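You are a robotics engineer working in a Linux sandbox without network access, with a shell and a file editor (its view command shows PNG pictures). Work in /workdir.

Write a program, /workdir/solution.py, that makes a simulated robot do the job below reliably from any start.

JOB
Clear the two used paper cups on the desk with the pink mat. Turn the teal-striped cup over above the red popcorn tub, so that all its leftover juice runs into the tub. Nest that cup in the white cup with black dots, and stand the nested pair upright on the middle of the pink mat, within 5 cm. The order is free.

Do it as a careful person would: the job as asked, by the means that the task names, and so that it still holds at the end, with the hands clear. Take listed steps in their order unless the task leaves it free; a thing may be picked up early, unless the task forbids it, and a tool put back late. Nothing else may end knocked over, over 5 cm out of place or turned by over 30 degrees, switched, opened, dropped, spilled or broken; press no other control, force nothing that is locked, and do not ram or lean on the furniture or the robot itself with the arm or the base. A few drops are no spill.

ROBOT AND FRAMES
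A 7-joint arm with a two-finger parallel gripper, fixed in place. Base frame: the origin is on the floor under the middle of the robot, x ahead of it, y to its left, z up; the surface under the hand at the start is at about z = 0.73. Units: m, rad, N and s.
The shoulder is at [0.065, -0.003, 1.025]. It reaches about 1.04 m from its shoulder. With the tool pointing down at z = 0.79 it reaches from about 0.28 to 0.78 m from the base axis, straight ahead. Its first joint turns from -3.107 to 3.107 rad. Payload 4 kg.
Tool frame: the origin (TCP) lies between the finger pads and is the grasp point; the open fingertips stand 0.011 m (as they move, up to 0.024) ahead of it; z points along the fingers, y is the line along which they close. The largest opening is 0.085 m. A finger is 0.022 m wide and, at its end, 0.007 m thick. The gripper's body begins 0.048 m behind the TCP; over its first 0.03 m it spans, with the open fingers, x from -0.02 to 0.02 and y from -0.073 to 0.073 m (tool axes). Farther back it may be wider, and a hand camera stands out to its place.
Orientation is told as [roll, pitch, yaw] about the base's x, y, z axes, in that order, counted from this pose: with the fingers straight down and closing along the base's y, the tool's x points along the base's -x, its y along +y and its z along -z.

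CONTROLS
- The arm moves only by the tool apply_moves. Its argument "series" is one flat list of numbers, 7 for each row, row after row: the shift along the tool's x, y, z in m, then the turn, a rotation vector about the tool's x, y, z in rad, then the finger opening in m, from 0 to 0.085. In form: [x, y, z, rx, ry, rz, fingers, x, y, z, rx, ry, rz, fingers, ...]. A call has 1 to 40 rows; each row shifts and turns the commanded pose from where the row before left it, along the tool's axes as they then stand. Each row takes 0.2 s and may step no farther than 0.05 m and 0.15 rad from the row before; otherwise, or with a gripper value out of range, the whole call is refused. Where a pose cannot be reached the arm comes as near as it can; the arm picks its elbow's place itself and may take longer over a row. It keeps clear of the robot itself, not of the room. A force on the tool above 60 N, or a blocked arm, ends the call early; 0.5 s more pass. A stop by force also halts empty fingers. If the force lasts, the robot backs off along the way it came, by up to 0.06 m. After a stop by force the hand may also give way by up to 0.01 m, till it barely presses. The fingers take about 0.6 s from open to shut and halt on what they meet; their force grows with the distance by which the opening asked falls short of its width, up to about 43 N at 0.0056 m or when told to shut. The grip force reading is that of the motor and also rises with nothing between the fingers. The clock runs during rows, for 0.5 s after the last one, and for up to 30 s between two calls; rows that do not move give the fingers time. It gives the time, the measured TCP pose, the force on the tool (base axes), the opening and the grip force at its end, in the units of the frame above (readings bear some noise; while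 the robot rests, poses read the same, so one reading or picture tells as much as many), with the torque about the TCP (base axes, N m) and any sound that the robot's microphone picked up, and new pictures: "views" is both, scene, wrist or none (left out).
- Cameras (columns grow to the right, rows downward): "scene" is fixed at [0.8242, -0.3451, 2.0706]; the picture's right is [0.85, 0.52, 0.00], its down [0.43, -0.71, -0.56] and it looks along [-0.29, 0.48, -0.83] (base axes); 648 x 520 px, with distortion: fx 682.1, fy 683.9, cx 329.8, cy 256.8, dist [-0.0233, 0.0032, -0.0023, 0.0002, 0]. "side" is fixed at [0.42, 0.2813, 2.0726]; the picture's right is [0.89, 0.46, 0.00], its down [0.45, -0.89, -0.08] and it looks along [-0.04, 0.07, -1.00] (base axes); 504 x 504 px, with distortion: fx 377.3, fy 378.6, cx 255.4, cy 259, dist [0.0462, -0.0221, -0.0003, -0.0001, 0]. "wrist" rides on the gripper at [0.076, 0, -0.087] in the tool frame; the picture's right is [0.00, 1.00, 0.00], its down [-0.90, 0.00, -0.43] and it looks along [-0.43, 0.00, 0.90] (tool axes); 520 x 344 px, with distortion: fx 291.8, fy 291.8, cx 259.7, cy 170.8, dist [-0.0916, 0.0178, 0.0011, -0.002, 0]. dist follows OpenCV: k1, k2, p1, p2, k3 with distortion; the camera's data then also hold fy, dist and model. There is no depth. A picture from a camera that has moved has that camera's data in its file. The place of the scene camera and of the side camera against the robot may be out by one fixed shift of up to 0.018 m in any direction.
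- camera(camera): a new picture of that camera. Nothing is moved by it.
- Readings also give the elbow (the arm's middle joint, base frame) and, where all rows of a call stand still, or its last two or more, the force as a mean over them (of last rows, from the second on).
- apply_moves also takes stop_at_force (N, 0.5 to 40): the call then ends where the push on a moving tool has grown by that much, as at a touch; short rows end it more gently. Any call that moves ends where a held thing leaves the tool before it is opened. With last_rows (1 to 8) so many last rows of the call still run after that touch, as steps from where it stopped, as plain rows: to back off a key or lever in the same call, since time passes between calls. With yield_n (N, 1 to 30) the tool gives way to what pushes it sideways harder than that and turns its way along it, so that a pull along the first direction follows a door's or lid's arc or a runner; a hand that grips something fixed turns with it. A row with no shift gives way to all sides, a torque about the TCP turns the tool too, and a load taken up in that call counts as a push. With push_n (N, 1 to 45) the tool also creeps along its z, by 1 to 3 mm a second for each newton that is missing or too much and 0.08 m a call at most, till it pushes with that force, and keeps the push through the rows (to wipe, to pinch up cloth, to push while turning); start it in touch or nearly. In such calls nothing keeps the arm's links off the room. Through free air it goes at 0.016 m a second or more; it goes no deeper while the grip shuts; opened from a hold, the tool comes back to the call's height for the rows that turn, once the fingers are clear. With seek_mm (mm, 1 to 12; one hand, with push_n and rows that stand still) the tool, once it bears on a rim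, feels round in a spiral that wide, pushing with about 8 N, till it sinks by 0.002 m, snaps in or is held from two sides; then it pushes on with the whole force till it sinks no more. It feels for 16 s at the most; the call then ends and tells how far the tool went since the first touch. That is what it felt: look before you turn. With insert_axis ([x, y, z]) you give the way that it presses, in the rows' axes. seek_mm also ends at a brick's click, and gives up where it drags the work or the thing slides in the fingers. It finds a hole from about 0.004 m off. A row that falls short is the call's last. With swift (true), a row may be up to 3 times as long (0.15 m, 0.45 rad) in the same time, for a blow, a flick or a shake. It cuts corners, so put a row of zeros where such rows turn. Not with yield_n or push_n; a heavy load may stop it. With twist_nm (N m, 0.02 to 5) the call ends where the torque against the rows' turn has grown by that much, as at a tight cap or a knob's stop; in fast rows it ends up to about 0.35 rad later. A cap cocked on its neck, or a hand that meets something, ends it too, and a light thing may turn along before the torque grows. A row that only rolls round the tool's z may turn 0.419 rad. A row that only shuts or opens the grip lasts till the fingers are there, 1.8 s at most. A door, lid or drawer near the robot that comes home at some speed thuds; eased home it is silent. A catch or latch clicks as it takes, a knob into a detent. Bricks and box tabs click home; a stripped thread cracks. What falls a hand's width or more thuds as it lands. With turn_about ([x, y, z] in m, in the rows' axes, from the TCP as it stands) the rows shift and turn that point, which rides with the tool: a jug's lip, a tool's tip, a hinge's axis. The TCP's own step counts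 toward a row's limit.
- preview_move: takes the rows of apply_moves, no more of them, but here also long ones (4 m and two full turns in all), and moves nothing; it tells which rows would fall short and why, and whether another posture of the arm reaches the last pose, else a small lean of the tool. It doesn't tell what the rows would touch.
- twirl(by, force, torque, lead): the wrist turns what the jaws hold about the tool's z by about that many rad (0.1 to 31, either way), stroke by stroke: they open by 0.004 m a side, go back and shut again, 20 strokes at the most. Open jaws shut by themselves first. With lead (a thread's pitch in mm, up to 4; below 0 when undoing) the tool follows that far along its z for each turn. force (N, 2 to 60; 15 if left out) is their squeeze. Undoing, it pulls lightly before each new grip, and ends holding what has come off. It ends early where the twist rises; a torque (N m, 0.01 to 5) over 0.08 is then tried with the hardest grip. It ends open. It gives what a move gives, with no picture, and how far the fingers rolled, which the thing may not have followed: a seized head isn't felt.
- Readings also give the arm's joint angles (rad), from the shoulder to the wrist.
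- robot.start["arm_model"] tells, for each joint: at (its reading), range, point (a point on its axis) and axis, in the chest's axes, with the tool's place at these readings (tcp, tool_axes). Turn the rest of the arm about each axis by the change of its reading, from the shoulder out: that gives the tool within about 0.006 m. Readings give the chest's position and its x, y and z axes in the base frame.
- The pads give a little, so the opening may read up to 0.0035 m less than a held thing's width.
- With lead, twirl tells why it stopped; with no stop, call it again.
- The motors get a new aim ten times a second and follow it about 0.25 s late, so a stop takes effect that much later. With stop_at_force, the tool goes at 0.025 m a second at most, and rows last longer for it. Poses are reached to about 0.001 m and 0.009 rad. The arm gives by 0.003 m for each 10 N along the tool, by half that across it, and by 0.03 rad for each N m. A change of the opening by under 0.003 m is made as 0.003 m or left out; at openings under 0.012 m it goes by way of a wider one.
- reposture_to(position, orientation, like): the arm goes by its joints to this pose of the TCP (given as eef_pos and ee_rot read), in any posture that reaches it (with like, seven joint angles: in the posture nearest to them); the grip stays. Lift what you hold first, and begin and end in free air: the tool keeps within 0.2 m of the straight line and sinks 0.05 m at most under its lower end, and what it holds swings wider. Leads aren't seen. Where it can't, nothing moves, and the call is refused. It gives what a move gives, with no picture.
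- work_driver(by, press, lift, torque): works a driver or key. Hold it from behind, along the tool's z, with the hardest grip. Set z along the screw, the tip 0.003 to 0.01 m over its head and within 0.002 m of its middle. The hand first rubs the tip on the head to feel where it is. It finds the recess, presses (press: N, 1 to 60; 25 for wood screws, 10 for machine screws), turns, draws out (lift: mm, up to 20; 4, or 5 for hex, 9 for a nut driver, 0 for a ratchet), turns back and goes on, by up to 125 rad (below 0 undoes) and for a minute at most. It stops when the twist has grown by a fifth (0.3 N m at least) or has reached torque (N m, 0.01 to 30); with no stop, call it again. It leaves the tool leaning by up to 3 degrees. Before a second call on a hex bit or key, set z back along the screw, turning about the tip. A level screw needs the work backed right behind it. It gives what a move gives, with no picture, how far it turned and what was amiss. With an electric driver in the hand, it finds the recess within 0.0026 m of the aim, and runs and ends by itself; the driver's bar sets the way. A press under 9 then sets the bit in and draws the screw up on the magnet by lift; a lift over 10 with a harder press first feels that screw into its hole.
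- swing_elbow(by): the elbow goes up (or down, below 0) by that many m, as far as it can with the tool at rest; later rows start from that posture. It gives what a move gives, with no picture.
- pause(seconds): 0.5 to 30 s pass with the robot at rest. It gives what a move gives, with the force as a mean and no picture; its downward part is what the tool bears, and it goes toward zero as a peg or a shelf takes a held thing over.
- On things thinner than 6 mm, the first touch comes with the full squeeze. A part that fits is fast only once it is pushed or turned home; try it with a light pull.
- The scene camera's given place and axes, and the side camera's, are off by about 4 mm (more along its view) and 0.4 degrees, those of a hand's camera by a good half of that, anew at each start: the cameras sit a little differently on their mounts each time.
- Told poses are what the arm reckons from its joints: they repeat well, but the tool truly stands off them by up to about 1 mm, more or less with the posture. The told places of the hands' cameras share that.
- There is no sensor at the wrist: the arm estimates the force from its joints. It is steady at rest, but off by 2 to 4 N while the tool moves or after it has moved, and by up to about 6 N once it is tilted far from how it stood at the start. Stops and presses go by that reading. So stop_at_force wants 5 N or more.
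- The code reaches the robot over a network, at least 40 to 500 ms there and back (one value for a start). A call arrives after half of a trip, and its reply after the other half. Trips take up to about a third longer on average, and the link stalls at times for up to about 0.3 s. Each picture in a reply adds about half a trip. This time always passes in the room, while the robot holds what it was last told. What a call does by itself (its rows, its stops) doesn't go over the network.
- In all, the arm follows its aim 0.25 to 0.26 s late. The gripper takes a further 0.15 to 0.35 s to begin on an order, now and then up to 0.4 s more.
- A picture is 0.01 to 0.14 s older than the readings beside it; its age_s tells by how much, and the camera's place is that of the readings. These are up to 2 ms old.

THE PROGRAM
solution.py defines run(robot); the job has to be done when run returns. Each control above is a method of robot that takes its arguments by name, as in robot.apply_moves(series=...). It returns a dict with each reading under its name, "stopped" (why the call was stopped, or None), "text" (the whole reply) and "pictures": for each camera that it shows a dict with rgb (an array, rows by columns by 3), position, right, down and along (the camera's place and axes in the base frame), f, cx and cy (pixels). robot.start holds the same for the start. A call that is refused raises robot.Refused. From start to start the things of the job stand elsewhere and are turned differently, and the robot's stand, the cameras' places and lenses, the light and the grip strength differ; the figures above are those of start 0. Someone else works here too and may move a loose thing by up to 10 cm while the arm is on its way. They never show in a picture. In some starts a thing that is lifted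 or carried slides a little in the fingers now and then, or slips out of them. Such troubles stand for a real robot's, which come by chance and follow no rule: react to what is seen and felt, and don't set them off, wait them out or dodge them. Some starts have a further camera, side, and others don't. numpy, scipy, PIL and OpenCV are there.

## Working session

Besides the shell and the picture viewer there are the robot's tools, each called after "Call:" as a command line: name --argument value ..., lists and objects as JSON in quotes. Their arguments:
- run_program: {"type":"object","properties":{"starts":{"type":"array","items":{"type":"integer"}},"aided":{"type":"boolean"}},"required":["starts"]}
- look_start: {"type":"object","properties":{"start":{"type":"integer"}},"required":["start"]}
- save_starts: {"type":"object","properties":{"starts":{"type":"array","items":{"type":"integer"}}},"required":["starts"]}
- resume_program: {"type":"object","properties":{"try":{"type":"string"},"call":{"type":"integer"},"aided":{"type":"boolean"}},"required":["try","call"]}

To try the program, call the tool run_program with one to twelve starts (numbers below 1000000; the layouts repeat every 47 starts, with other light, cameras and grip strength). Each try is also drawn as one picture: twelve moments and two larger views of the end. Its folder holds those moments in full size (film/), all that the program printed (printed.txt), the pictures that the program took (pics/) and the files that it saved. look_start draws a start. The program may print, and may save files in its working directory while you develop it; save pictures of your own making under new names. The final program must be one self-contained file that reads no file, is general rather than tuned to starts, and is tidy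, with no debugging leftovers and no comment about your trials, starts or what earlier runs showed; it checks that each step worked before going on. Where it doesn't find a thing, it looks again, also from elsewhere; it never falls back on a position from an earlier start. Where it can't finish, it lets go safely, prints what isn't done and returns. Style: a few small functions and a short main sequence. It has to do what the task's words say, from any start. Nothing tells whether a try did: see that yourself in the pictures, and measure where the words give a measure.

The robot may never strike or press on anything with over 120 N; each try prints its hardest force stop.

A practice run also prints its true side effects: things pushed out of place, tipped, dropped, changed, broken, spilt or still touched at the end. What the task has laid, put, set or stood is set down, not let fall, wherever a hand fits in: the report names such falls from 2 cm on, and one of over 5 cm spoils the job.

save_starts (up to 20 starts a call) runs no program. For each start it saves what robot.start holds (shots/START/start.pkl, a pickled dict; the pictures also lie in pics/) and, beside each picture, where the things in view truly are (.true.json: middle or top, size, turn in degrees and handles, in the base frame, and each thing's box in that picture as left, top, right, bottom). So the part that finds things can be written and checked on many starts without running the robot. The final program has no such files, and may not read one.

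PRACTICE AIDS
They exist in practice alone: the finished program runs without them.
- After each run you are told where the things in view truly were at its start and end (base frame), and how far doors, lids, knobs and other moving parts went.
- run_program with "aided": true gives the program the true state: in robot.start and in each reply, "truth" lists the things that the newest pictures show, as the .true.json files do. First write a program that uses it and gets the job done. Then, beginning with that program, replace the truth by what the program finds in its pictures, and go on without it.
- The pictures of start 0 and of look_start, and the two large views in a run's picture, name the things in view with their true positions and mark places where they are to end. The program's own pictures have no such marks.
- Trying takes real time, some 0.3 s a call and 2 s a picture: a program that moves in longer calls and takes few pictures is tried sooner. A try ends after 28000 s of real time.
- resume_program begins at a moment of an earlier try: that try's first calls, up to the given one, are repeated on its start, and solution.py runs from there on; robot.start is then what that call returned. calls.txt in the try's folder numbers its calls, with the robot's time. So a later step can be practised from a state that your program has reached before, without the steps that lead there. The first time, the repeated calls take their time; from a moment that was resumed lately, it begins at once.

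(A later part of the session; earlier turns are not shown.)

View /workdir/dev/m.png

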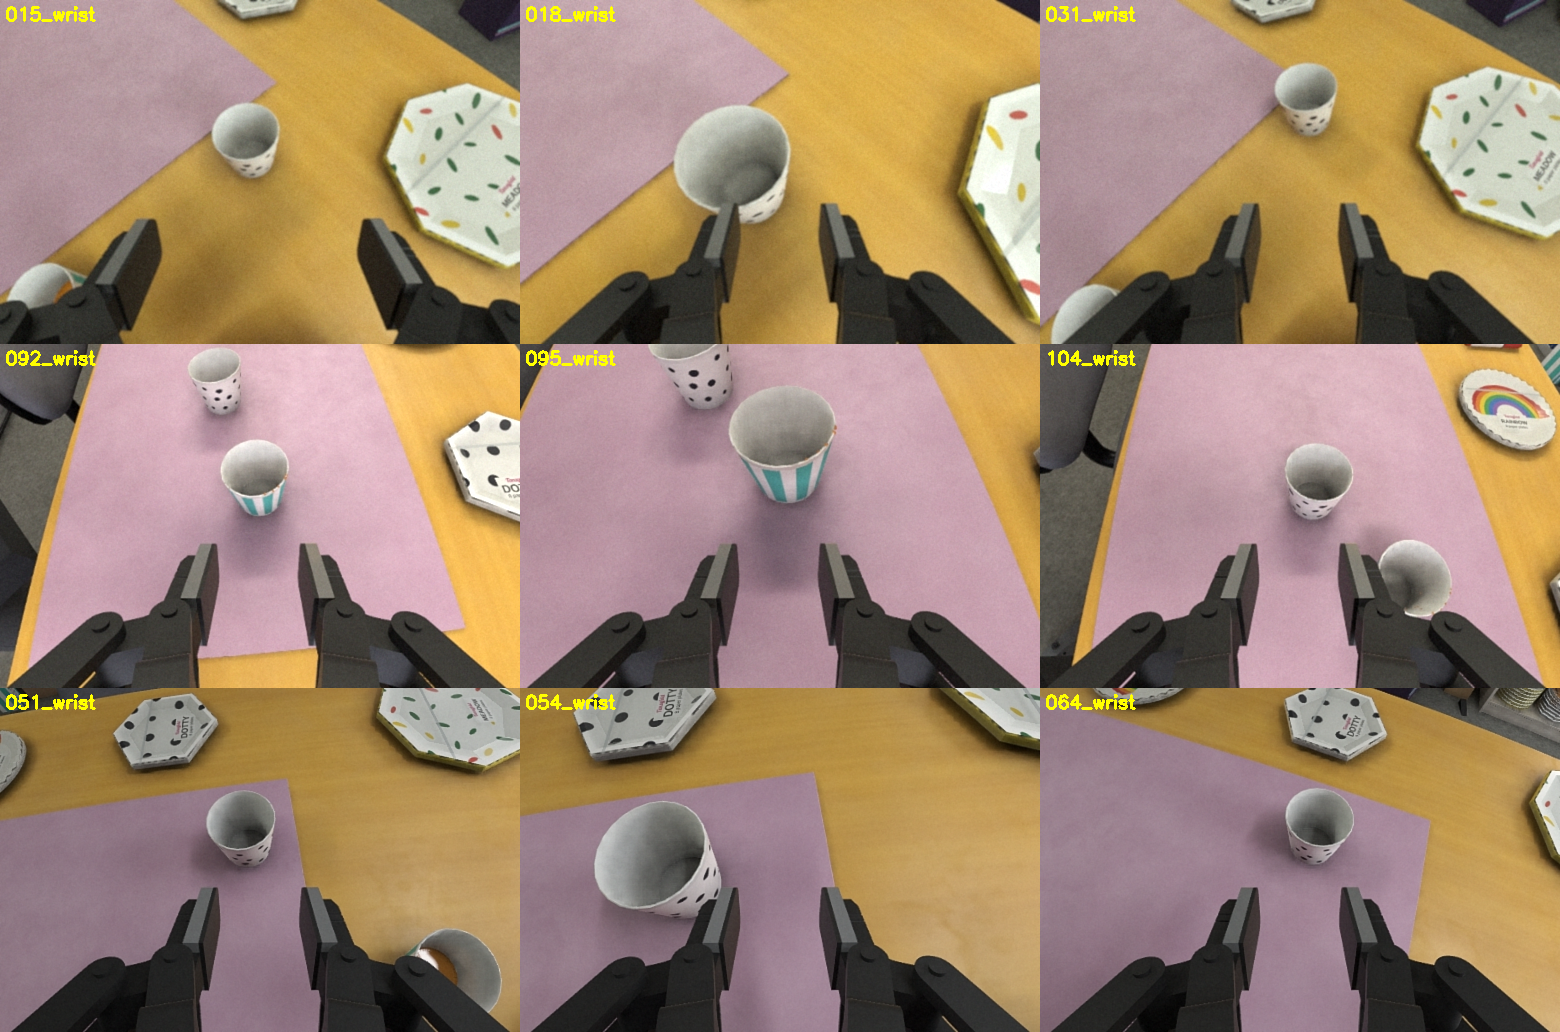

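```bash
cd /workdir; cat dev/main.py dev/wrap.py > solution.py; python3 -c "import solution"
```

```text
(no output)
```

Call:
run_program --starts '[148,97,144,200,60,65,96,155,158,160,193,203]'

```text
start 148: the program ran to its end; ended at 240 s after 131 calls; force stops 0; side effects: none; picture: runs/038_start148/film.png
truly, at the start (base frame, m): treat cup middle [0.501, 0.327, 0.765], turned -94.0 degrees; popcorn tub middle [0.536, 0.102, 0.785], turned -88.0 degrees; treat cup middle [0.762, 0.32, 0.765], turned 18.0 degrees; pink desk mat middle [0.216, 0.654, 0.731], turned 47.0 degrees
truly, at the end (base frame, m): treat cup middle [0.203, 0.659, 0.794], turned -106.0 degrees; popcorn tub middle [0.536, 0.102, 0.785], turned -88.0 degrees; treat cup middle [0.203, 0.659, 0.768], turned 71.0 degrees; pink desk mat middle [0.216, 0.654, 0.731], turned 47.0 degrees
truly, parts that move: grey office chair seat turns from 0 (shut) to 360 (open) degrees: 0 at the start, 0 to 0 on the way, 0 at the end
centre_dotted: the cup slipped out of the fingers
centre_dotted: the cup slipped out of the fingers
nest_teal: the cup slipped out of the fingers
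Done.

start 97: the program ran to its end; ended at 198 s after 98 calls; force stops 0; side effects: none; picture: runs/038_start97/film.png
truly, at the start (base frame, m): treat cup middle [0.473, -0.132, 0.765], turned 79.0 degrees; popcorn tub middle [0.382, -0.438, 0.785], turned 13.0 degrees; treat cup middle [0.65, -0.306, 0.765], turned -167.0 degrees; pink desk mat middle [0.495, 0.279, 0.731], turned -179.0 degrees
truly, at the end (base frame, m): treat cup middle [0.496, 0.277, 0.794], turned 95.0 degrees; popcorn tub middle [0.382, -0.438, 0.785], turned 13.0 degrees; treat cup middle [0.496, 0.277, 0.768], turned -37.0 degrees; pink desk mat middle [0.495, 0.279, 0.731], turned -179.0 degrees; plate pack middle [0.9, 0.15, 0.74], turned 0.0 degrees
centre_dotted: the dotted cup has moved
Done.

start 144: the program ran to its end; ended at 174 s after 93 calls; force stops 0; side effects: none; picture: runs/038_start144/film.png
truly, at the start (base frame, m): treat cup middle [0.473, -0.132, 0.765], turned 79.0 degrees; popcorn tub middle [0.382, -0.438, 0.785], turned 13.0 degrees; treat cup middle [0.65, -0.306, 0.765], turned -167.0 degrees; pink desk mat middle [0.495, 0.279, 0.731], turned -179.0 degrees
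truly, at the end (base frame, m): treat cup middle [0.489, 0.294, 0.794], turned 63.0 degrees; popcorn tub middle [0.382, -0.438, 0.785], turned 13.0 degrees; treat cup middle [0.489, 0.294, 0.768], turned -39.0 degrees; pink desk mat middle [0.495, 0.279, 0.731], turned -179.0 degrees; plate pack middle [0.9, 0.15, 0.74], turned 0.0 degrees
nest_teal: the cup slipped out of the fingers
Done.

start 200: the program ran to its end; ended at 203 s after 86 calls; force stops 0; side effects: none; picture: runs/038_start200/film.png
truly, at the start (base frame, m): treat cup middle [0.409, 0.18, 0.765], turned 171.0 degrees; popcorn tub middle [0.598, 0.126, 0.785], turned 20.0 degrees; treat cup middle [0.668, 0.367, 0.765], turned 45.0 degrees; pink desk mat middle [0.216, 0.583, 0.731], turned 47.0 degrees
truly, at the end (base frame, m): treat cup middle [0.225, 0.587, 0.794], turned -36.0 degrees; popcorn tub middle [0.598, 0.126, 0.785], turned 20.0 degrees; treat cup middle [0.225, 0.587, 0.768], turned 168.0 degrees; pink desk mat middle [0.216, 0.583, 0.731], turned 47.0 degrees; plate pack middle [0.601, 0.742, 0.74], turned 45.0 degrees
centre_dotted: the dotted cup has moved
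Done.

start 60: the program ran to its end; ended at 258 s after 141 calls; force stops 0; side effects: none; picture: runs/038_start60/film.png
truly, at the start (base frame, m): treat cup middle [0.53, 0.424, 0.765], turned -29.0 degrees; popcorn tub middle [0.517, 0.158, 0.785], turned 113.0 degrees; treat cup middle [0.697, 0.312, 0.765], turned 114.0 degrees; pink desk mat middle [0.18, 0.689, 0.731], turned 47.0 degrees
truly, at the end (base frame, m): treat cup middle [0.173, 0.701, 0.795], turned -133.0 degrees; popcorn tub middle [0.517, 0.158, 0.785], turned 113.0 degrees; treat cup middle [0.173, 0.701, 0.768], turned 90.0 degrees; pink desk mat middle [0.18, 0.689, 0.731], turned 47.0 degrees
centre_dotted: the dotted cup has moved
empty_teal: the cup slipped out of the fingers
nest_teal: the cup has slid too far down in the fingers
nest_teal: the cup met something on its way down
nest_teal: the cup met something on its way down
Done.

start 65: the program ran to its end; ended at 418 s after 189 calls; force stops 0; side effects: none; picture: runs/038_start65/film.png
truly, at the start (base frame, m): treat cup middle [0.397, 0.161, 0.765], turned 53.0 degrees; popcorn tub middle [0.507, 0.083, 0.785], turned 148.0 degrees; treat cup middle [0.602, 0.384, 0.765], turned -170.0 degrees; pink desk mat middle [0.216, 0.654, 0.731], turned 47.0 degrees
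truly, at the end (base frame, m): treat cup middle [0.207, 0.662, 0.795], turned -133.0 degrees; popcorn tub middle [0.507, 0.083, 0.785], turned 148.0 degrees; treat cup middle [0.207, 0.662, 0.768], turned 167.0 degrees; pink desk mat middle [0.216, 0.654, 0.731], turned 47.0 degrees
centre_dotted: the cup slipped out of the fingers
centre_dotted: the dotted cup has moved
empty_teal: the cup slipped out of the fingers
empty_teal: the cup slipped out of the fingers
empty_teal: the cup slipped out of the fingers
Done.

start 96: the program ran to its end; ended at 196 s after 113 calls; force stops 0; side effects: none; picture: runs/038_start96/film.png
truly, at the start (base frame, m): treat cup middle [0.474, 0.069, 0.765], turned 65.0 degrees; popcorn tub middle [0.723, 0.203, 0.785], turned 91.0 degrees; treat cup middle [0.477, 0.353, 0.765], turned 27.0 degrees; pink desk mat middle [0.145, 0.654, 0.731], turned 47.0 degrees
truly, at the end (base frame, m): treat cup middle [0.148, 0.65, 0.794], turned -25.0 degrees; popcorn tub middle [0.723, 0.203, 0.785], turned 91.0 degrees; treat cup middle [0.148, 0.651, 0.768], turned -3.0 degrees; pink desk mat middle [0.145, 0.654, 0.731], turned 47.0 degrees
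nest_teal: the cup met something on its way down
Done.

start 155: the program ran to its end; ended at 183 s after 95 calls; force stops 0; side effects: none; picture: runs/038_start155/film.png
truly, at the start (base frame, m): treat cup middle [0.414, 0.161, 0.765], turned 85.0 degrees; popcorn tub middle [0.655, 0.067, 0.785], turned -49.0 degrees; treat cup middle [0.728, 0.561, 0.765], turned 108.0 degrees; pink desk mat middle [0.216, 0.583, 0.731], turned 47.0 degrees
truly, at the end (base frame, m): treat cup middle [0.209, 0.585, 0.795], turned 61.0 degrees; popcorn tub middle [0.655, 0.067, 0.785], turned -49.0 degrees; treat cup middle [0.209, 0.585, 0.768], turned 104.0 degrees; pink desk mat middle [0.216, 0.583, 0.731], turned 47.0 degrees; plate pack middle [0.601, 0.742, 0.74], turned 45.0 degrees
nest_teal: the cup slipped out of the fingers
Done.

start 158: the program ran to its end; ended at 181 s after 81 calls; force stops 0; side effects: none; picture: runs/038_start158/film.png
truly, at the start (base frame, m): treat cup middle [0.457, 0.252, 0.765], turned -140.0 degrees; popcorn tub middle [0.637, 0.223, 0.785], turned -115.0 degrees; treat cup middle [0.746, 0.38, 0.765], turned -138.0 degrees; pink desk mat middle [0.216, 0.654, 0.731], turned 47.0 degrees
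truly, at the end (base frame, m): treat cup middle [0.212, 0.658, 0.794], turned -23.0 degrees; popcorn tub middle [0.637, 0.223, 0.785], turned -115.0 degrees; treat cup middle [0.212, 0.658, 0.768], turned -45.0 degrees; pink desk mat middle [0.216, 0.654, 0.731], turned 47.0 degrees
centre_dotted: the dotted cup has moved
Done.

start 160: the program ran to its end; ended at 157 s after 91 calls; force stops 0; side effects: none; picture: runs/038_start160/film.png
truly, at the start (base frame, m): treat cup middle [0.46, -0.142, 0.765], turned -117.0 degrees; popcorn tub middle [0.438, -0.431, 0.785], turned 34.0 degrees; treat cup middle [0.66, -0.316, 0.765], turned 44.0 degrees; pink desk mat middle [0.515, 0.31, 0.731], turned 2.0 degrees
truly, at the end (base frame, m): treat cup middle [0.517, 0.321, 0.794], turned -138.0 degrees; popcorn tub middle [0.438, -0.431, 0.785], turned 34.0 degrees; treat cup middle [0.517, 0.321, 0.768], turned 112.0 degrees; pink desk mat middle [0.515, 0.31, 0.731], turned 2.0 degrees; plate pack middle [0.9, 0.15, 0.74], turned 0.0 degrees
nest_teal: the cup slipped out of the fingers
Done.

start 193: the program ran to its end; ended at 226 s after 130 calls; force stops 0; side effects: none; picture: runs/038_start193/film.png
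truly, at the start (base frame, m): treat cup middle [0.632, 0.354, 0.765], turned -88.0 degrees; popcorn tub middle [0.583, 0.089, 0.785], turned -120.0 degrees; treat cup middle [0.471, 0.373, 0.765], turned -87.0 degrees; pink desk mat middle [0.145, 0.654, 0.731], turned 47.0 degrees
truly, at the end (base frame, m): treat cup middle [0.136, 0.662, 0.794], turned -94.0 degrees; popcorn tub middle [0.583, 0.089, 0.785], turned -120.0 degrees; treat cup middle [0.136, 0.662, 0.768], turned -124.0 degrees; pink desk mat middle [0.145, 0.654, 0.731], turned 47.0 degrees
empty_teal: the cup slipped out of the fingers
nest_teal: the nested pair is nowhere to be seen
Done.

start 203: the program ran to its end; ended at 126 s after 68 calls; force stops 0; side effects: none; picture: runs/038_start203/film.png
truly, at the start (base frame, m): treat cup middle [0.504, 0.019, 0.765], turned -74.0 degrees; popcorn tub middle [0.687, 0.041, 0.785], turned 42.0 degrees; treat cup middle [0.724, 0.474, 0.765], turned 24.0 degrees; pink desk mat middle [0.216, 0.583, 0.731], turned 47.0 degrees
truly, at the end (base frame, m): treat cup middle [0.209, 0.577, 0.795], turned -35.0 degrees; popcorn tub middle [0.687, 0.041, 0.785], turned 42.0 degrees; treat cup middle [0.209, 0.577, 0.768], turned 57.0 degrees; pink desk mat middle [0.216, 0.583, 0.731], turned 47.0 degrees; plate pack middle [0.601, 0.742, 0.74], turned 45.0 degrees
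Done.
```

```bash
cd /workdir; for s in 60 96 65 193; do echo == $s; grep "nest/picture\|nest/follow\|nest/lower/send \|nest/approach/carry/follow/send \|pick/follow\|pour/carry/follow/send \|left the tool\|search\|nest/let_go/follow" runs/038_start$s/trace.txt | cut -d'|' -f1 | cut -c1-150; done
```

```text
== 60
2 get_ready/survey/search/views/picture scene
3 get_ready/survey/search/views/picture scene
4 get_ready/survey/search/views/picture scene
31 centre_dotted/pick/follow/send 2 t54.0 [0.655, 0.351, 0.821] w7.1 f34.2 Fz-2 
57 empty_teal/pick/follow/send 2 t110.0 [0.565, 0.423, 0.82] w7.7 f33.8 Fz-2 
58 empty_teal/pour/carry/follow/send 16 t111.5 [0.664, 0.368, 0.85] w0.0 f28.0 Fz-2 STOP stopped in row 4: the held thing left the tool; the commande 
65 survey/search/views/picture scene
79 empty_teal/pick/follow/send 2 t142.4 [0.607, 0.429, 0.821] w7.1 f33.9 Fz-2 
80 empty_teal/pour/carry/follow/send 16 t146.5 [0.599, 0.129, 0.936] w6.0 f32.0 Fz-1 
87 nest_teal/nest/approach/carry/follow/send 37 t174.5 [0.161, 0.554, 0.852] w2.7 f28.9 Fz-0 
120 nest_teal/pick/follow/send 2 t229.1 [0.328, 0.565, 0.822] w7.7 f33.8 Fz-2 
121 nest_teal/nest/approach/carry/follow/send 14 t233.0 [0.162, 0.554, 0.852] w7.7 f33.1 Fz-2 
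124 nest_teal/nest/follow/send 5 t236.6 [0.201, 0.678, 0.895] w7.7 f33.6 Fz-0 
125 nest_teal/nest/picture wrist
126 nest_teal/nest/follow/send 1 t237.7 [0.2, 0.677, 0.897] w7.7 f33.7 Fz-1 
127 nest_teal/nest/lower/send 16 t241.8 [0.201, 0.679, 0.84] w7.7 f33.8 Fz-1 STOP stopped in row 16: the force on the tool changed by as much  
132 nest_teal/nest/let_go/follow/send 3 t248.0 [0.201, 0.678, 0.88] w36.0 f0.1 Fz-1 
== 96
2 get_ready/survey/search/views/picture scene
3 get_ready/survey/search/views/picture scene
4 get_ready/survey/search/views/picture scene
16 centre_dotted/pick/follow/send 2 t31.1 [0.511, 0.36, 0.821] w7.1 f37.7 Fz-1 
41 empty_teal/pick/follow/send 2 t73.9 [0.505, 0.056, 0.821] w7.1 f37.9 Fz-0 
42 empty_teal/pour/carry/follow/send 17 t77.9 [0.794, 0.155, 0.936] w7.1 f37.6 Fz0 
49 nest_teal/nest/approach/carry/follow/send 30 t105.4 [0.135, 0.535, 0.849] w7.1 f38.0 Fz1 
52 nest_teal/nest/follow/send 5 t108.8 [0.16, 0.661, 0.897] w7.1 f37.6 Fz1 
53 nest_teal/nest/picture wrist
54 nest_teal/nest/follow/send 1 t109.8 [0.158, 0.662, 0.897] w7.1 f38.0 Fz1 
55 nest_teal/nest/lower/send 16 t112.9 [0.16, 0.662, 0.858] w6.9 f36.9 Fz0 STOP stopped in row 13: the force on the tool changed by as much  
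78 nest_teal/pick/follow/send 2 t152.6 [0.318, 0.55, 0.823] w7.1 f38.2 Fz0 
79 nest_teal/nest/approach/carry/follow/send 15 t156.6 [0.134, 0.534, 0.85] w7.1 f37.7 Fz0 
82 nest_teal/nest/follow/send 5 t160.5 [0.159, 0.662, 0.897] w7.1 f37.4 Fz1 
83 nest_teal/nest/picture wrist
84 nest_teal/nest/follow/send 1 t161.4 [0.16, 0.663, 0.896] w7.1 f37.9 Fz1 
85 nest_teal/nest/lower/send 16 t165.4 [0.161, 0.663, 0.84] w7.1 f38.6 Fz1 STOP stopped in row 16: the force on the tool changed by as much  
90 nest_teal/nest/let_go/follow/send 3 t171.3 [0.161, 0.663, 0.881] w36.0 f0.1 Fz0 
== 65
2 get_ready/survey/search/views/picture scene
3 get_ready/survey/search/views/picture scene
4 get_ready/survey/search/views/picture scene
15 centre_dotted/pick/follow/send 2 t25.4 [0.577, 0.408, 0.821] w8.1 f22.1 Fz-0 
16 centre_dotted/set_down/carry/follow/send 20 t29.2 [0.277, 0.627, 0.849] w0.0 f18.2 Fz0 STOP stopped in row 16: the held thing left the tool; the co
23 survey/search/views/picture scene
45 centre_dotted/pick/follow/send 2 t72.1 [0.384, 0.688, 0.824] w7.5 f21.8 Fz-3 
77 empty_teal/pick/follow/send 2 t142.5 [0.412, 0.188, 0.821] w8.1 f22.3 Fz2 
78 empty_teal/pour/carry/follow/send 13 t144.0 [0.473, 0.243, 0.85] w0.0 f17.7 Fz3 STOP stopped in row 5: the held thing left the tool; the commande 
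85 survey/search/views/picture scene
104 empty_teal/pick/follow/send 2 t213.0 [0.445, 0.21, 0.822] w7.5 f21.3 Fz2 
105 empty_teal/pour/carry/follow/send 16 t215.1 [0.552, 0.278, 0.849] w0.0 f17.7 Fz3 STOP stopped in row 7: the held thing left the tool; the commande
112 survey/search/views/picture scene
132 empty_teal/pick/follow/send 2 t286.7 [0.524, 0.276, 0.822] w7.3 f21.8 Fz2 
133 empty_teal/pour/carry/follow/send 14 t288.2 [0.599, 0.308, 0.849] w0.0 f17.8 Fz3 STOP stopped in row 5: the held thing left the tool; the commande
140 survey/search/views/picture scene
161 empty_teal/pick/follow/send 2 t360.9 [0.557, 0.293, 0.822] w7.5 f22.2 Fz1 
162 empty_teal/pour/carry/follow/send 14 t364.4 [0.572, 0.129, 0.936] w7.5 f21.8 Fz3 
169 nest_teal/nest/approach/carry/follow/send 29 t391.1 [0.156, 0.531, 0.852] w6.5 f20.6 Fz-2 
172 nest_teal/nest/follow/send 5 t396.3 [0.172, 0.661, 0.896] w6.5 f20.6 Fz-1 
173 nest_teal/nest/picture wrist
174 nest_teal/nest/follow/send 2 t397.9 [0.172, 0.661, 0.897] w6.5 f20.9 Fz-2 
175 nest_teal/nest/lower/send 16 t402.0 [0.172, 0.661, 0.84] w6.5 f21.0 Fz0 STOP stopped in row 16: the force on the tool changed by as much  
180 nest_teal/nest/let_go/follow/send 3 t408.3 [0.172, 0.661, 0.88] w35.9 f0.0 Fz-2 
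== 193
2 get_ready/survey/search/views/picture scene
3 get_ready/survey/search/views/picture scene
4 get_ready/survey/search/views/picture scene
16 centre_dotted/pick/follow/send 2 t33.3 [0.446, 0.346, 0.821] w7.3 f43.5 Fz1 
41 empty_teal/pick/follow/send 2 t79.0 [0.666, 0.351, 0.822] w7.3 f43.3 Fz1 
42 empty_teal/pour/carry/follow/send 16 t80.6 [0.736, 0.281, 0.85] w0.0 f35.1 Fz1 STOP stopped in row 4: the held thing left the tool; the commande 
49 survey/search/views/picture scene
63 empty_teal/pick/follow/send 2 t110.0 [0.701, 0.338, 0.821] w7.3 f43.1 Fz1 
64 empty_teal/pour/carry/follow/send 16 t113.9 [0.657, 0.05, 0.936] w7.3 f43.6 Fz2 
71 nest_teal/nest/approach/carry/follow/send 26 t140.1 [0.184, 0.522, 0.85] w5.1 f40.8 Fz3 
74 nest_teal/nest/follow/send 5 t143.3 [0.176, 0.656, 0.897] w5.1 f39.8 Fz1 
75 nest_teal/nest/picture wrist
76 nest_teal/nest/follow/send 2 t144.7 [0.176, 0.656, 0.897] w5.1 f41.0 Fz1 
77 nest_teal/nest/lower/send 16 t148.8 [0.177, 0.657, 0.841] w5.1 f40.9 Fz0 STOP stopped in row 16: the force on the tool changed by as much  
82 nest_teal/nest/let_go/follow/send 3 t156.2 [0.175, 0.656, 0.88] w35.9 f0.1 Fz2 
88 nest_teal/approach/search/views/picture scene
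89 nest_teal/approach/search/views/picture side
90 nest_teal/approach/search/views/swing 0 t169.7 [0.03, 0.419, 1.12] w35.9 f0.1 Fz0 
91 nest_teal/approach/search/views/picture wrist
92 nest_teal/approach/search/views/swing 0 t172.5 [0.042, 0.589, 1.12] w35.9 f0.0 Fz0 
93 nest_teal/approach/search/views/picture wrist
94 nest_teal/approach/search/views/swing 0 t175.6 [0.191, 0.374, 1.12] w35.9 f0.1 Fz1 
95 nest_teal/approach/search/views/picture wrist
96 nest_teal/approach/search/views/swing 0 t178.6 [0.268, 0.526, 1.12] w35.9 f0.0 Fz2 
97 nest_teal/approach/search/views/picture wrist
98 nest_teal/approach/search/views/swing 0 t181.5 [0.321, 0.271, 1.12] w35.9 f0.1 Fz3 
99 nest_teal/approach/search/views/picture wrist
100 nest_teal/approach/search/views/swing 0 t184.7 [0.451, 0.38, 1.12] w35.9 f0.0 Fz3 
101 nest_teal/approach/search/views/picture wrist
102 nest_teal/approach/search/views/swing 0 t187.7 [0.401, 0.124, 1.12] w35.9 f0.1 Fz2 
103 nest_teal/approach/search/views/picture wrist
104 nest_teal/approach/search/views/swing 0 t190.8 [0.564, 0.174, 1.119] w35.9 f0.1 Fz2 
105 nest_teal/approach/search/views/picture wrist
106 nest_teal/approach/search/views/swing 0 t193.8 [0.418, -0.042, 1.12] w35.9 f0.1 Fz2 
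107 nest_teal/approach/search/views/picture wrist
108 nest_teal/approach/search/views/swing 0 t196.9 [0.587, -0.059, 1.12] w35.9 f0.1 Fz3 
109 nest_teal/approach/search/views/picture wrist
110 nest_teal/approach/search/views/swing 0 t200.0 [0.368, -0.201, 1.12] w35.9 f0.0 Fz4 
111 nest_teal/approach/search/views/picture wrist
112 nest_teal/approach/search/views/swing 0 t203.0 [0.518, -0.283, 1.12] w35.9 f0.1 Fz2 
113 nest_teal/approach/search/views/picture wrist
114 nest_teal/approach/search/views/swing 0 t206.1 [0.261, -0.329, 1.12] w35.9 f0.1 Fz3 
115 nest_teal/approach/search/views/picture wrist
116 nest_teal/approach/search/views/swing 0 t209.1 [0.367, -0.462, 1.119] w35.9 f0.1 Fz4 
117 nest_teal/approach/search/views/picture wrist
118 survey/search/views/picture scene
```

```bash
cd /workdir; ls; ls runs | tail -30; wc -l dev/main.py dev/wrap.py solution.py; sed -n 1,330p dev/main.py
```

```text
dev
pics
runs
shots
solution.py
start0
032_start57
032_start60
032_start61
032_start63
032_start65
032_start66
037_start104
037_start144
037_start148
037_start150
037_start151
037_start200
037_start206
037_start50
037_start59
037_start63
037_start97
037_start98
038_start144
038_start148
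038_start155
038_start158
038_start160
038_start193
038_start200
038_start203
038_start60
038_start65
038_start96
038_start97
  894 dev/main.py
   48 dev/wrap.py
  942 solution.py
 1884 total
"""Empty the teal-striped cup into the popcorn tub and nest it in the dotted cup on the middle of the pink mat."""
from functools import partial
from itertools import islice

import cv2
import numpy as np
from scipy.ndimage import maximum_filter1d
from scipy.spatial.transform import Rotation

UP = np.array([0.0, 0.0, 1.0])
FLAT = np.array([1.0, 1.0, 0.0])

# The things (m), each known by the centre of its top rim. In the pair, a band of the teal cup stands out.
DESK_Z, MAT_Z, LYING_Z, MAT_SIZE = 0.73, 0.733, 0.764, (0.50, 0.72)
CUP_R, CUP_FOOT_R, CUP_H, BAND, TAPER = 0.0375, 0.027, 0.07, 0.025, 0.15
RADIUS = {"teal": CUP_R, "dotted": CUP_R, "pair": CUP_R, "tub": 0.0645}
HEIGHT = {"teal": CUP_H, "dotted": CUP_H, "pair": CUP_H + BAND, "tub": 0.11}
NAME = {"teal": "the teal cup", "dotted": "the dotted cup", "pair": "the nested pair", "tub": "the tub"}
WORKSPACE, WORKSPACE_R = np.array([0.4, 0.1, 0.0]), 0.85

# The arm: link lengths, the joint ranges that plans keep to, and the hand as balls (x, y, z, radius; tool frame).
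SHOULDER, UPPER_ARM, FOREARM, HAND = np.array([0.06, 0.0, 1.025]), 0.421, 0.314, 0.309
JOINT_LOW = np.array([-2.9, -2.0, -1.0, 0.55, -2.6, -1.85, -2.8])
JOINT_HIGH = np.array([2.9, 2.0, 1.0, 2.38, 2.6, 1.85, 2.8])
BALLS = np.array([(x, side * y, z, r) for side in (-1, 1) for x, y, z, r in [
    (0, .046, .003, .012), (0, .05, -.022, .015), (0, .055, -.06, .021), (0, .035, -.09, .025),
    (.076, .005, -.1, .025), (.06, .025, -.16, .025), (0, 0, -.1, .04), (0, 0, -.14, .046),
    (0, 0, -.19, .048), (0, 0, -.25, .05), (0, 0, -.31, .055)]])
TOOL_DOWN = np.diag([-1.0, 1.0, -1.0])
HEADINGS = np.radians(np.arange(-180, 180, 6))
TRAVEL_Z, CARRY_Z, OPEN, AJAR = 0.96, 0.85, 0.085, 0.036

# A cup is pinched by its wall, with the lower corners of the pads: the fingers' pitch and sideways lean, and the
# corners' place in the tool frame and depth under the rim.
PITCH, LEAN, CORNER, BITE = np.radians(40), 0.09, np.array([-0.011, 0.0, 0.024]), 0.018
SIDES = (-1, 1)


class Trouble(Exception):
    """A step did not work out."""


# ---------------------------------------------------------------- geometry and planning

def turn(vector):
    return Rotation.from_rotvec(vector).as_matrix()


def ahead(heading):
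    return np.array([np.cos(heading), np.sin(heading), 0.0])


def bearing(vector):
    return np.arctan2(vector[1], vector[0])


def wrapped(angle):
    return (angle + np.pi) % (2 * np.pi) - np.pi


def apart(a, b):
    return np.linalg.norm((a - b)[:2])


def at_height(point, z):
    return np.array([point[0], point[1], z])


def facing(heading, pitch, roll=0.0):
    """Tool axes with the fingers towards heading, pitched down, and the hand camera on top."""
    return Rotation.from_euler("ZYZ", [heading, np.pi / 2 + pitch, roll + np.pi]).as_matrix()


def joints(p, R):
    """Joint angles of the elbow-up posture for a tool pose, the wrist bent backwards where its roll allows."""
    d = p - HAND * R[:, 2] - SHOULDER
    bend = np.arccos(np.clip((d @ d - UPPER_ARM ** 2 - FOREARM ** 2) / (2 * UPPER_ARM * FOREARM), -1, 1))
    lean = np.arctan2(np.hypot(*d[:2]), d[2]) - np.arctan2(FOREARM * np.sin(bend), UPPER_ARM + FOREARM * np.cos(bend))
    wrist = Rotation.from_euler("ZY", [bearing(d), lean + bend]).as_matrix().T @ R
    a, b, c = bearing(wrist[:, 2]), np.arccos(wrist[2, 2].clip(-1, 1)), np.arctan2(wrist[2, 1], -wrist[2, 0])
    if abs(a) > np.pi - JOINT_HIGH[4]:
        return np.array([bearing(d), lean, 0.0, bend, wrapped(np.pi - a), -b, -c])
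    return np.array([bearing(d), lean, 0.0, bend, -a, b, wrapped(np.pi - c)])


def hop(q, goal):
    """The largest turn between two postures; a straight wrist may turn its two rolls against each other freely."""
    change = goal - q
    change[[4, 6]] = change[4] * min(abs(q[5]) + abs(goal[5]), 1), change[4] + change[6]
    return np.abs(change).max()


def gaps(way, obstacles, balls=BALLS):
    """For each pose of a way, the gap between the hand and upright things given as (rim, radius)."""
    centres = np.array([p + balls[:, :3] @ R.T for p, R in way])
    least = np.ones(len(way))
    for rim, radius in obstacles:
        beside, above = np.linalg.norm((centres - rim) * FLAT, axis=2) - radius, centres[..., 2] - rim[2]
        least = np.minimum(least, (np.hypot(beside.clip(0), above.clip(0)) - balls[:, 3]).min(1))
    return least


def strain(way):
    """The cost of taking the joints near to their limits or past them, and of turning the forearm."""
    q = np.unwrap([joints(p, R) for p, R in way], axis=0)
    excess = np.maximum(JOINT_LOW - q, q - JOINT_HIGH).max()
    return 30 * max(excess, 0) + 2 * max(excess + 0.15, 0) + 0.25 * (abs(q[:, 4]).max() + 2 * np.ptp(q[:, 4]))


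def best_way(ways, obstacles, open_side):
    """The key of the way that is in easy reach, clears the obstacles and keeps the wrist to the open side."""
    def cost(way):
        gap = gaps(way, obstacles).min()
        return strain(way) + 300 * max(0.012 - gap, 0) + 25 * max(0.05 - gap, 0) + 0.2 * way[0][1][:, 2] @ open_side
    return min(ways, key=lambda key: cost(ways[key]))


def in_steps(way, step, angle):
    """The poses after the first of a way, with as many put in between as keep each shift and turn that small."""
    steps = []
    for (p, R), (q, Q) in zip(way, way[1:]):
        spin = Rotation.from_matrix(R.T @ Q).as_rotvec()
        n = int(np.ceil(max(np.linalg.norm(q - p) / step, np.linalg.norm(spin) / angle, 1)))
        steps += [(p + (q - p) * i / n, R @ turn(spin * i / n)) for i in range(1, n + 1)]
    return steps


def arc(start, end, count, bulge=0.0):
    """Poses from start to end that take the wrist round the shoulder, on an arc that bulges out by so much."""
    def polar(p, R):
        wrist = p - HAND * R[:, 2] - SHOULDER
        off = wrapped(bearing(R[:, 2]) - bearing(wrist))
        return [np.hypot(*wrist[:2]), bearing(wrist), off, np.arcsin(-R[2, 2]), np.arctan2(-R[2, 1], R[2, 0]), p[2], 0]
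    way = []
    for reach, azimuth, off, pitch, roll, z, phase in np.linspace(polar(*start), polar(*end)[:-1] + [np.pi], count):
        R = facing(azimuth + off, pitch, roll)
        way.append((at_height(SHOULDER + (reach + bulge * np.sin(phase)) * ahead(azimuth) + HAND * R[:, 2], z), R))
    return way


def pinch(rim, heading, side):
    """The pose that holds an upright cup by its left (side 1) or right (side -1) wall."""
    lean = turn(-side * LEAN * ahead(heading))
    R = lean @ facing(heading, PITCH)
    wall_top = rim + side * (CUP_R - 0.003) * ahead(heading + np.pi / 2)
    return wall_top - BITE * lean[:, 2] + 0.0035 * ahead(heading) - R @ CORNER, R


def held_cup(R, side):
    """The offset of a pinched cup's rim from the TCP, and its axis, with the tool at axes R."""
    p, level = pinch(np.zeros(3), 0.0, side)
    return -R @ level.T @ p, R @ level.T @ UP


def carry_way(start, end, side, obstacles):
    """Poses that take a held cup from start to end a little above the desk: round the obstacles, else over them."""
    rim, up = held_cup(np.eye(3), side)
    balls = np.vstack([BALLS, [*rim - 0.02 * up, 0.04], [*rim - 0.05 * up, 0.036]])
    ends = [(at_height(p, CARRY_Z), R) for p, R in (start, end)]
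    count = 4 + int(apart(start[0], end[0]) / 0.04 + np.linalg.norm(start[1] - end[1]) / 0.3)
    ways = {bulge: arc(*ends, count, bulge) for bulge in np.linspace(-0.09, 0.12, 8)}
    way = ways[min(ways, key=lambda bulge: 3 * abs(bulge) + strain(ways[bulge])
                   + 10 * np.exp(-gaps(ways[bulge], obstacles, balls) / 0.04).mean())]
    heights = np.full(count, CARRY_Z)
    for _ in range(10):
        heights += 0.012 * (gaps([(at_height(p, z), R) for (p, R), z in zip(way, heights)], obstacles, balls) < 0.02)
    heights = maximum_filter1d(heights, 3)
    return [(at_height(p, z), R) for (p, R), z in zip(way, heights)] + [end]


def pick_way(rim, heading, side):
    """Poses to take a cup: look at it, close in, pinch it, lift it."""
    p, R = pinch(rim, heading, side)
    places = (at_height(p - 0.15 * ahead(heading), TRAVEL_Z), p - 0.06 * ahead(heading) + 0.04 * UP,
              p, at_height(p, TRAVEL_Z))
    return [(place, R) for place in places]


def lying_axis(lie):
    """The axis, from foot to mouth, of a cup that lies on its side with its mouth towards lie."""
    return np.cos(TAPER) * ahead(lie) + np.sin(TAPER) * UP


def lying_way(middle, lie, heading, side):
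    """Poses to take a lying cup in the same pinch as a standing one: come over it, close in, enter, pinch, lift."""
    tip = turn((np.pi / 2 - TAPER) * ahead(lie + np.pi / 2))
    p, R = pinch(CUP_H / 2 * UP, heading, side)
    near, entry, seat = (middle + tip @ (p + out * UP - back * ahead(heading))
                         for out, back in ((0.04, 0.06), (0.022, 0.01), (0, 0)))
    return [(place, tip @ R) for place in (at_height(near, TRAVEL_Z), near, entry, seat, at_height(seat, TRAVEL_Z))]


def set_down_way(rim, heading, side):
    """Poses to stand the held cup down: hover, seat it, and lift the open hand."""
    p, R = pinch(rim + 0.001 * UP, heading, side)
    return [(at_height(p, CARRY_Z), R), (p, R), (at_height(p, TRAVEL_Z), R)]


def nest_way(rim, heading, side):
    """Poses to nest the held cup: see the other cup beyond it, rise, hover, seat it."""
    above, R = pinch(rim + (CUP_H + 0.018) * UP, heading, side)
    return [(at_height(above - 0.13 * ahead(heading), CARRY_Z), R), (above - 0.1 * ahead(heading), R), (above, R),
            pinch(rim + BAND * UP, heading, side)]


def pour_way(tub, heading, side, step=5):
    """Poses to roll the held cup upside down, its lip over the tub's middle and just clear of the tub."""
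    level, way = pinch(tub, heading, side)[1], []
    for roll in np.radians(range(0, 171, step)):
        raised = np.interp(roll, np.radians((15, 170)), (0, PITCH + np.radians(15)))
        R = turn(-raised * ahead(heading + np.pi / 2)) @ level @ turn(side * roll * UP)
        rim, up = held_cup(R, side)
        tipping = ahead(bearing(up) if roll else heading - side * np.pi / 2)
        slope = tipping * up[2] - UP * np.hypot(*up[:2])
        lip, foot = rim + CUP_R * slope, rim - CUP_H * up + CUP_FOOT_R * slope
        lowest = min(lip[2], foot[2], (BALLS[:, :3] @ R[2] - BALLS[:, 3]).min())
        way.append((tub - 0.012 * tipping - lip * FLAT + (0.02 - lowest) * UP, R))
    return way


# ---------------------------------------------------------------- vision

def pixels(pic, points):
    """Column and row, as one complex number, at which a picture shows base-frame points."""
    x, y, z = np.moveaxis((points - pic["position"]) @ np.c_[pic["right"], pic["down"], pic["along"]], -1, 0)
    x, y = x / np.maximum(z, 1e-3), y / np.maximum(z, 1e-3)
    k1, k2, p1, p2, k3 = pic.get("dist", np.zeros(5))
    s = np.minimum(x * x + y * y, 2.0)
    k = 1 + s * (k1 + s * (k2 + s * k3))
    u = pic["cx"] + pic["f"] * (x * k + 2 * p1 * x * y + p2 * (s + 2 * x * x))
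    v = pic["cy"] + pic.get("fy", pic["f"]) * (y * k + 2 * p2 * x * y + p1 * (s + 2 * y * y))
    return np.where(s < 2, u + 1j * v, np.nan)


def sample(image, places):
    """An image's values at a grid of pixel places; NaN outside of it."""
    places = np.nan_to_num(places, nan=-9)
    return cv2.remap(np.float32(image), np.float32(places.real), np.float32(places.imag), cv2.INTER_LINEAR,
                     borderValue=[np.nan] * 4)


def colours(pic, points):
    return sample(pic["rgb"], pixels(pic, points)) + 1


def edges(rgb, blur):
    """Each pixel's edge as a complex number: up to 1 in size, and at twice the angle of the edge's normal."""
    shades = np.log(cv2.GaussianBlur(np.float32(rgb), (0, 0), blur) + 20)
    shades = shades @ np.float32([[1, 1.5, 1], [1, -1.5, 1], [1, 0, -2]]) / 2
    slope = np.nan_to_num(cv2.Sobel(shades, -1, 1, 0) + 1j * cv2.Sobel(shades, -1, 0, 1)) / 8
    return (slope ** 2).sum(2) / ((abs(slope) ** 2).sum(2) + (0.024 / blur) ** 2)


def grid(centre, half, cell):
    steps = cell * np.arange(-round(half / cell), round(half / cell) + 1)
    x, y = np.meshgrid(steps, steps)
    return centre + np.dstack([x, y, 0 * x])


def circles(pic, centre, reach, radius, cell):
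    """Yields (place, score from 0 to 1) of level circles of a radius within reach of centre, the clearest first."""
    points = grid(centre, reach + radius + 5 * cell, cell)
    edge = edges(colours(pic, points), 0.8)
    x, y, _ = np.moveaxis(grid(np.zeros(3), radius + 4 * cell, cell), -1, 0)
    ring = np.exp(-((np.hypot(x, y) - radius) / max(cell, 0.0015)) ** 2)
    ring = ring / ring.sum() * np.exp(2j * np.arctan2(y, x))
    score = cv2.filter2D(edge.real, -1, ring.real) + cv2.filter2D(edge.imag, -1, ring.imag)
    score[np.linalg.norm(points - centre, axis=2) > reach] = 0
    while score.max() > 0:
        peak = np.unravel_index(score.argmax(), score.shape)
        yield points[peak], score[peak]
        score[np.linalg.norm(points - points[peak], axis=2) < 1.4 * radius] = 0


def outlines(eye, rims, axes, height):
    """The lines that upright or lying cups show to an eye: the rim, the foot and the two flanks of each."""
    rims, axes, t = rims[:, None, None], axes[:, None, None], np.linspace(0, 1, 17)[:, None]
    above = np.sum((eye - rims) * axes, axis=3, keepdims=True)
    across = eye - rims - above * axes
    distance = np.linalg.norm(across, axis=3, keepdims=True)
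    flank = np.arccos(np.clip((CUP_R + TAPER * above) / distance, -1, 0.9))
    rim_arc, foot_arc = (np.where(whole, np.pi, flank) * (2 * t - 1) for whole in (above > 0, above < -height))
    angle = np.concatenate([rim_arc, foot_arc, flank + 0 * t, -flank + 0 * t], axis=1)
    down = np.array([0 * t, 1 + 0 * t, t, t])
    depth = CUP_H * down + (height - CUP_H) * (down > 0)
    outwards = (np.cos(angle) * across + np.sin(angle) * np.cross(axes, across)) / distance
    return rims - depth * axes + (CUP_R + (CUP_FOOT_R - CUP_R) * down) * outwards


def fit_cup(pic, rims, axes, height, tolerance):
    """Rim, axis and score (up to 1) of that one of the given cups whose outline lies best on the picture's edges."""
    edge = edges(pic["rgb"], max(tolerance * pic["f"] / np.linalg.norm(rims[0] - pic["position"]), 0.8))
    lines = pixels(pic, outlines(pic["position"], rims, axes, height))
    pieces, middles = (x.reshape(len(rims), -1) for x in (np.diff(lines), lines[..., 1:] - np.diff(lines) / 2))
    under = sample(edge.real, middles) + 1j * sample(edge.imag, middles)
    agreement = -(under * np.exp(-2j * np.angle(pieces))).real
    score = np.nansum(agreement * abs(pieces), 1) / (np.nansum(abs(pieces), 1) + 1)
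    return rims[score.argmax()], axes[score.argmax()], score.max()


def fit_standing(pic, rim, height):
    """Rim and score of the standing cup that fits the picture best, near the given rim."""
    for reach in (0.02, 0.004):
        rims = grid(rim, reach, reach / 10).reshape(-1, 3)
        rim, _, score = fit_cup(pic, rims, UP + 0 * rims, height, 0.002)
    return rim, score


def fit_lying(pic, middle, lie=0.0, ranges=((0.024, 3.0), (0.006, 0.2))):
    """Middle, lie and score of the lying cup that fits the picture best, within ever narrower ranges of both."""
    for reach, spread in ranges:
        middles = grid(at_height(middle, LYING_Z), reach, reach / 6).reshape(-1, 3)
        axes = np.repeat([lying_axis(lie + angle) for angle in np.linspace(-spread, spread, 23)], len(middles), axis=0)
        rim, axis, score = fit_cup(pic, np.tile(middles, (23, 1)) + CUP_H / 2 * axes, axes, CUP_H, 0.0017)
        middle, lie = rim - CUP_H / 2 * axis, bearing(axis)
    return middle, lie, score


def wall(pic, rim, radius, angles, depths):
    """Red, green and blue samples of a tapered wall; angle 0 is the side towards the camera."""
    angle, depth = np.meshgrid(bearing(pic["position"] - rim) + np.linspace(*angles, 36), np.linspace(*depths, 12))
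    r = radius - depth * TAPER
    rgb = colours(pic, rim + np.dstack([r * np.cos(angle), r * np.sin(angle), -depth])).reshape(-1, 3)
    return rgb[np.isfinite(rgb[:, 0])].T


def tub_in_place(pic, rim):
    """Whether the red that shows past the held cup reaches out to the tub's rim and no farther."""
    points = grid(rim, 0.16, 0.004)
    r, g, b = np.moveaxis(colours({**pic, "rgb": cv2.GaussianBlur(pic["rgb"], (0, 0), 3)}, points) + 8, -1, 0)
```

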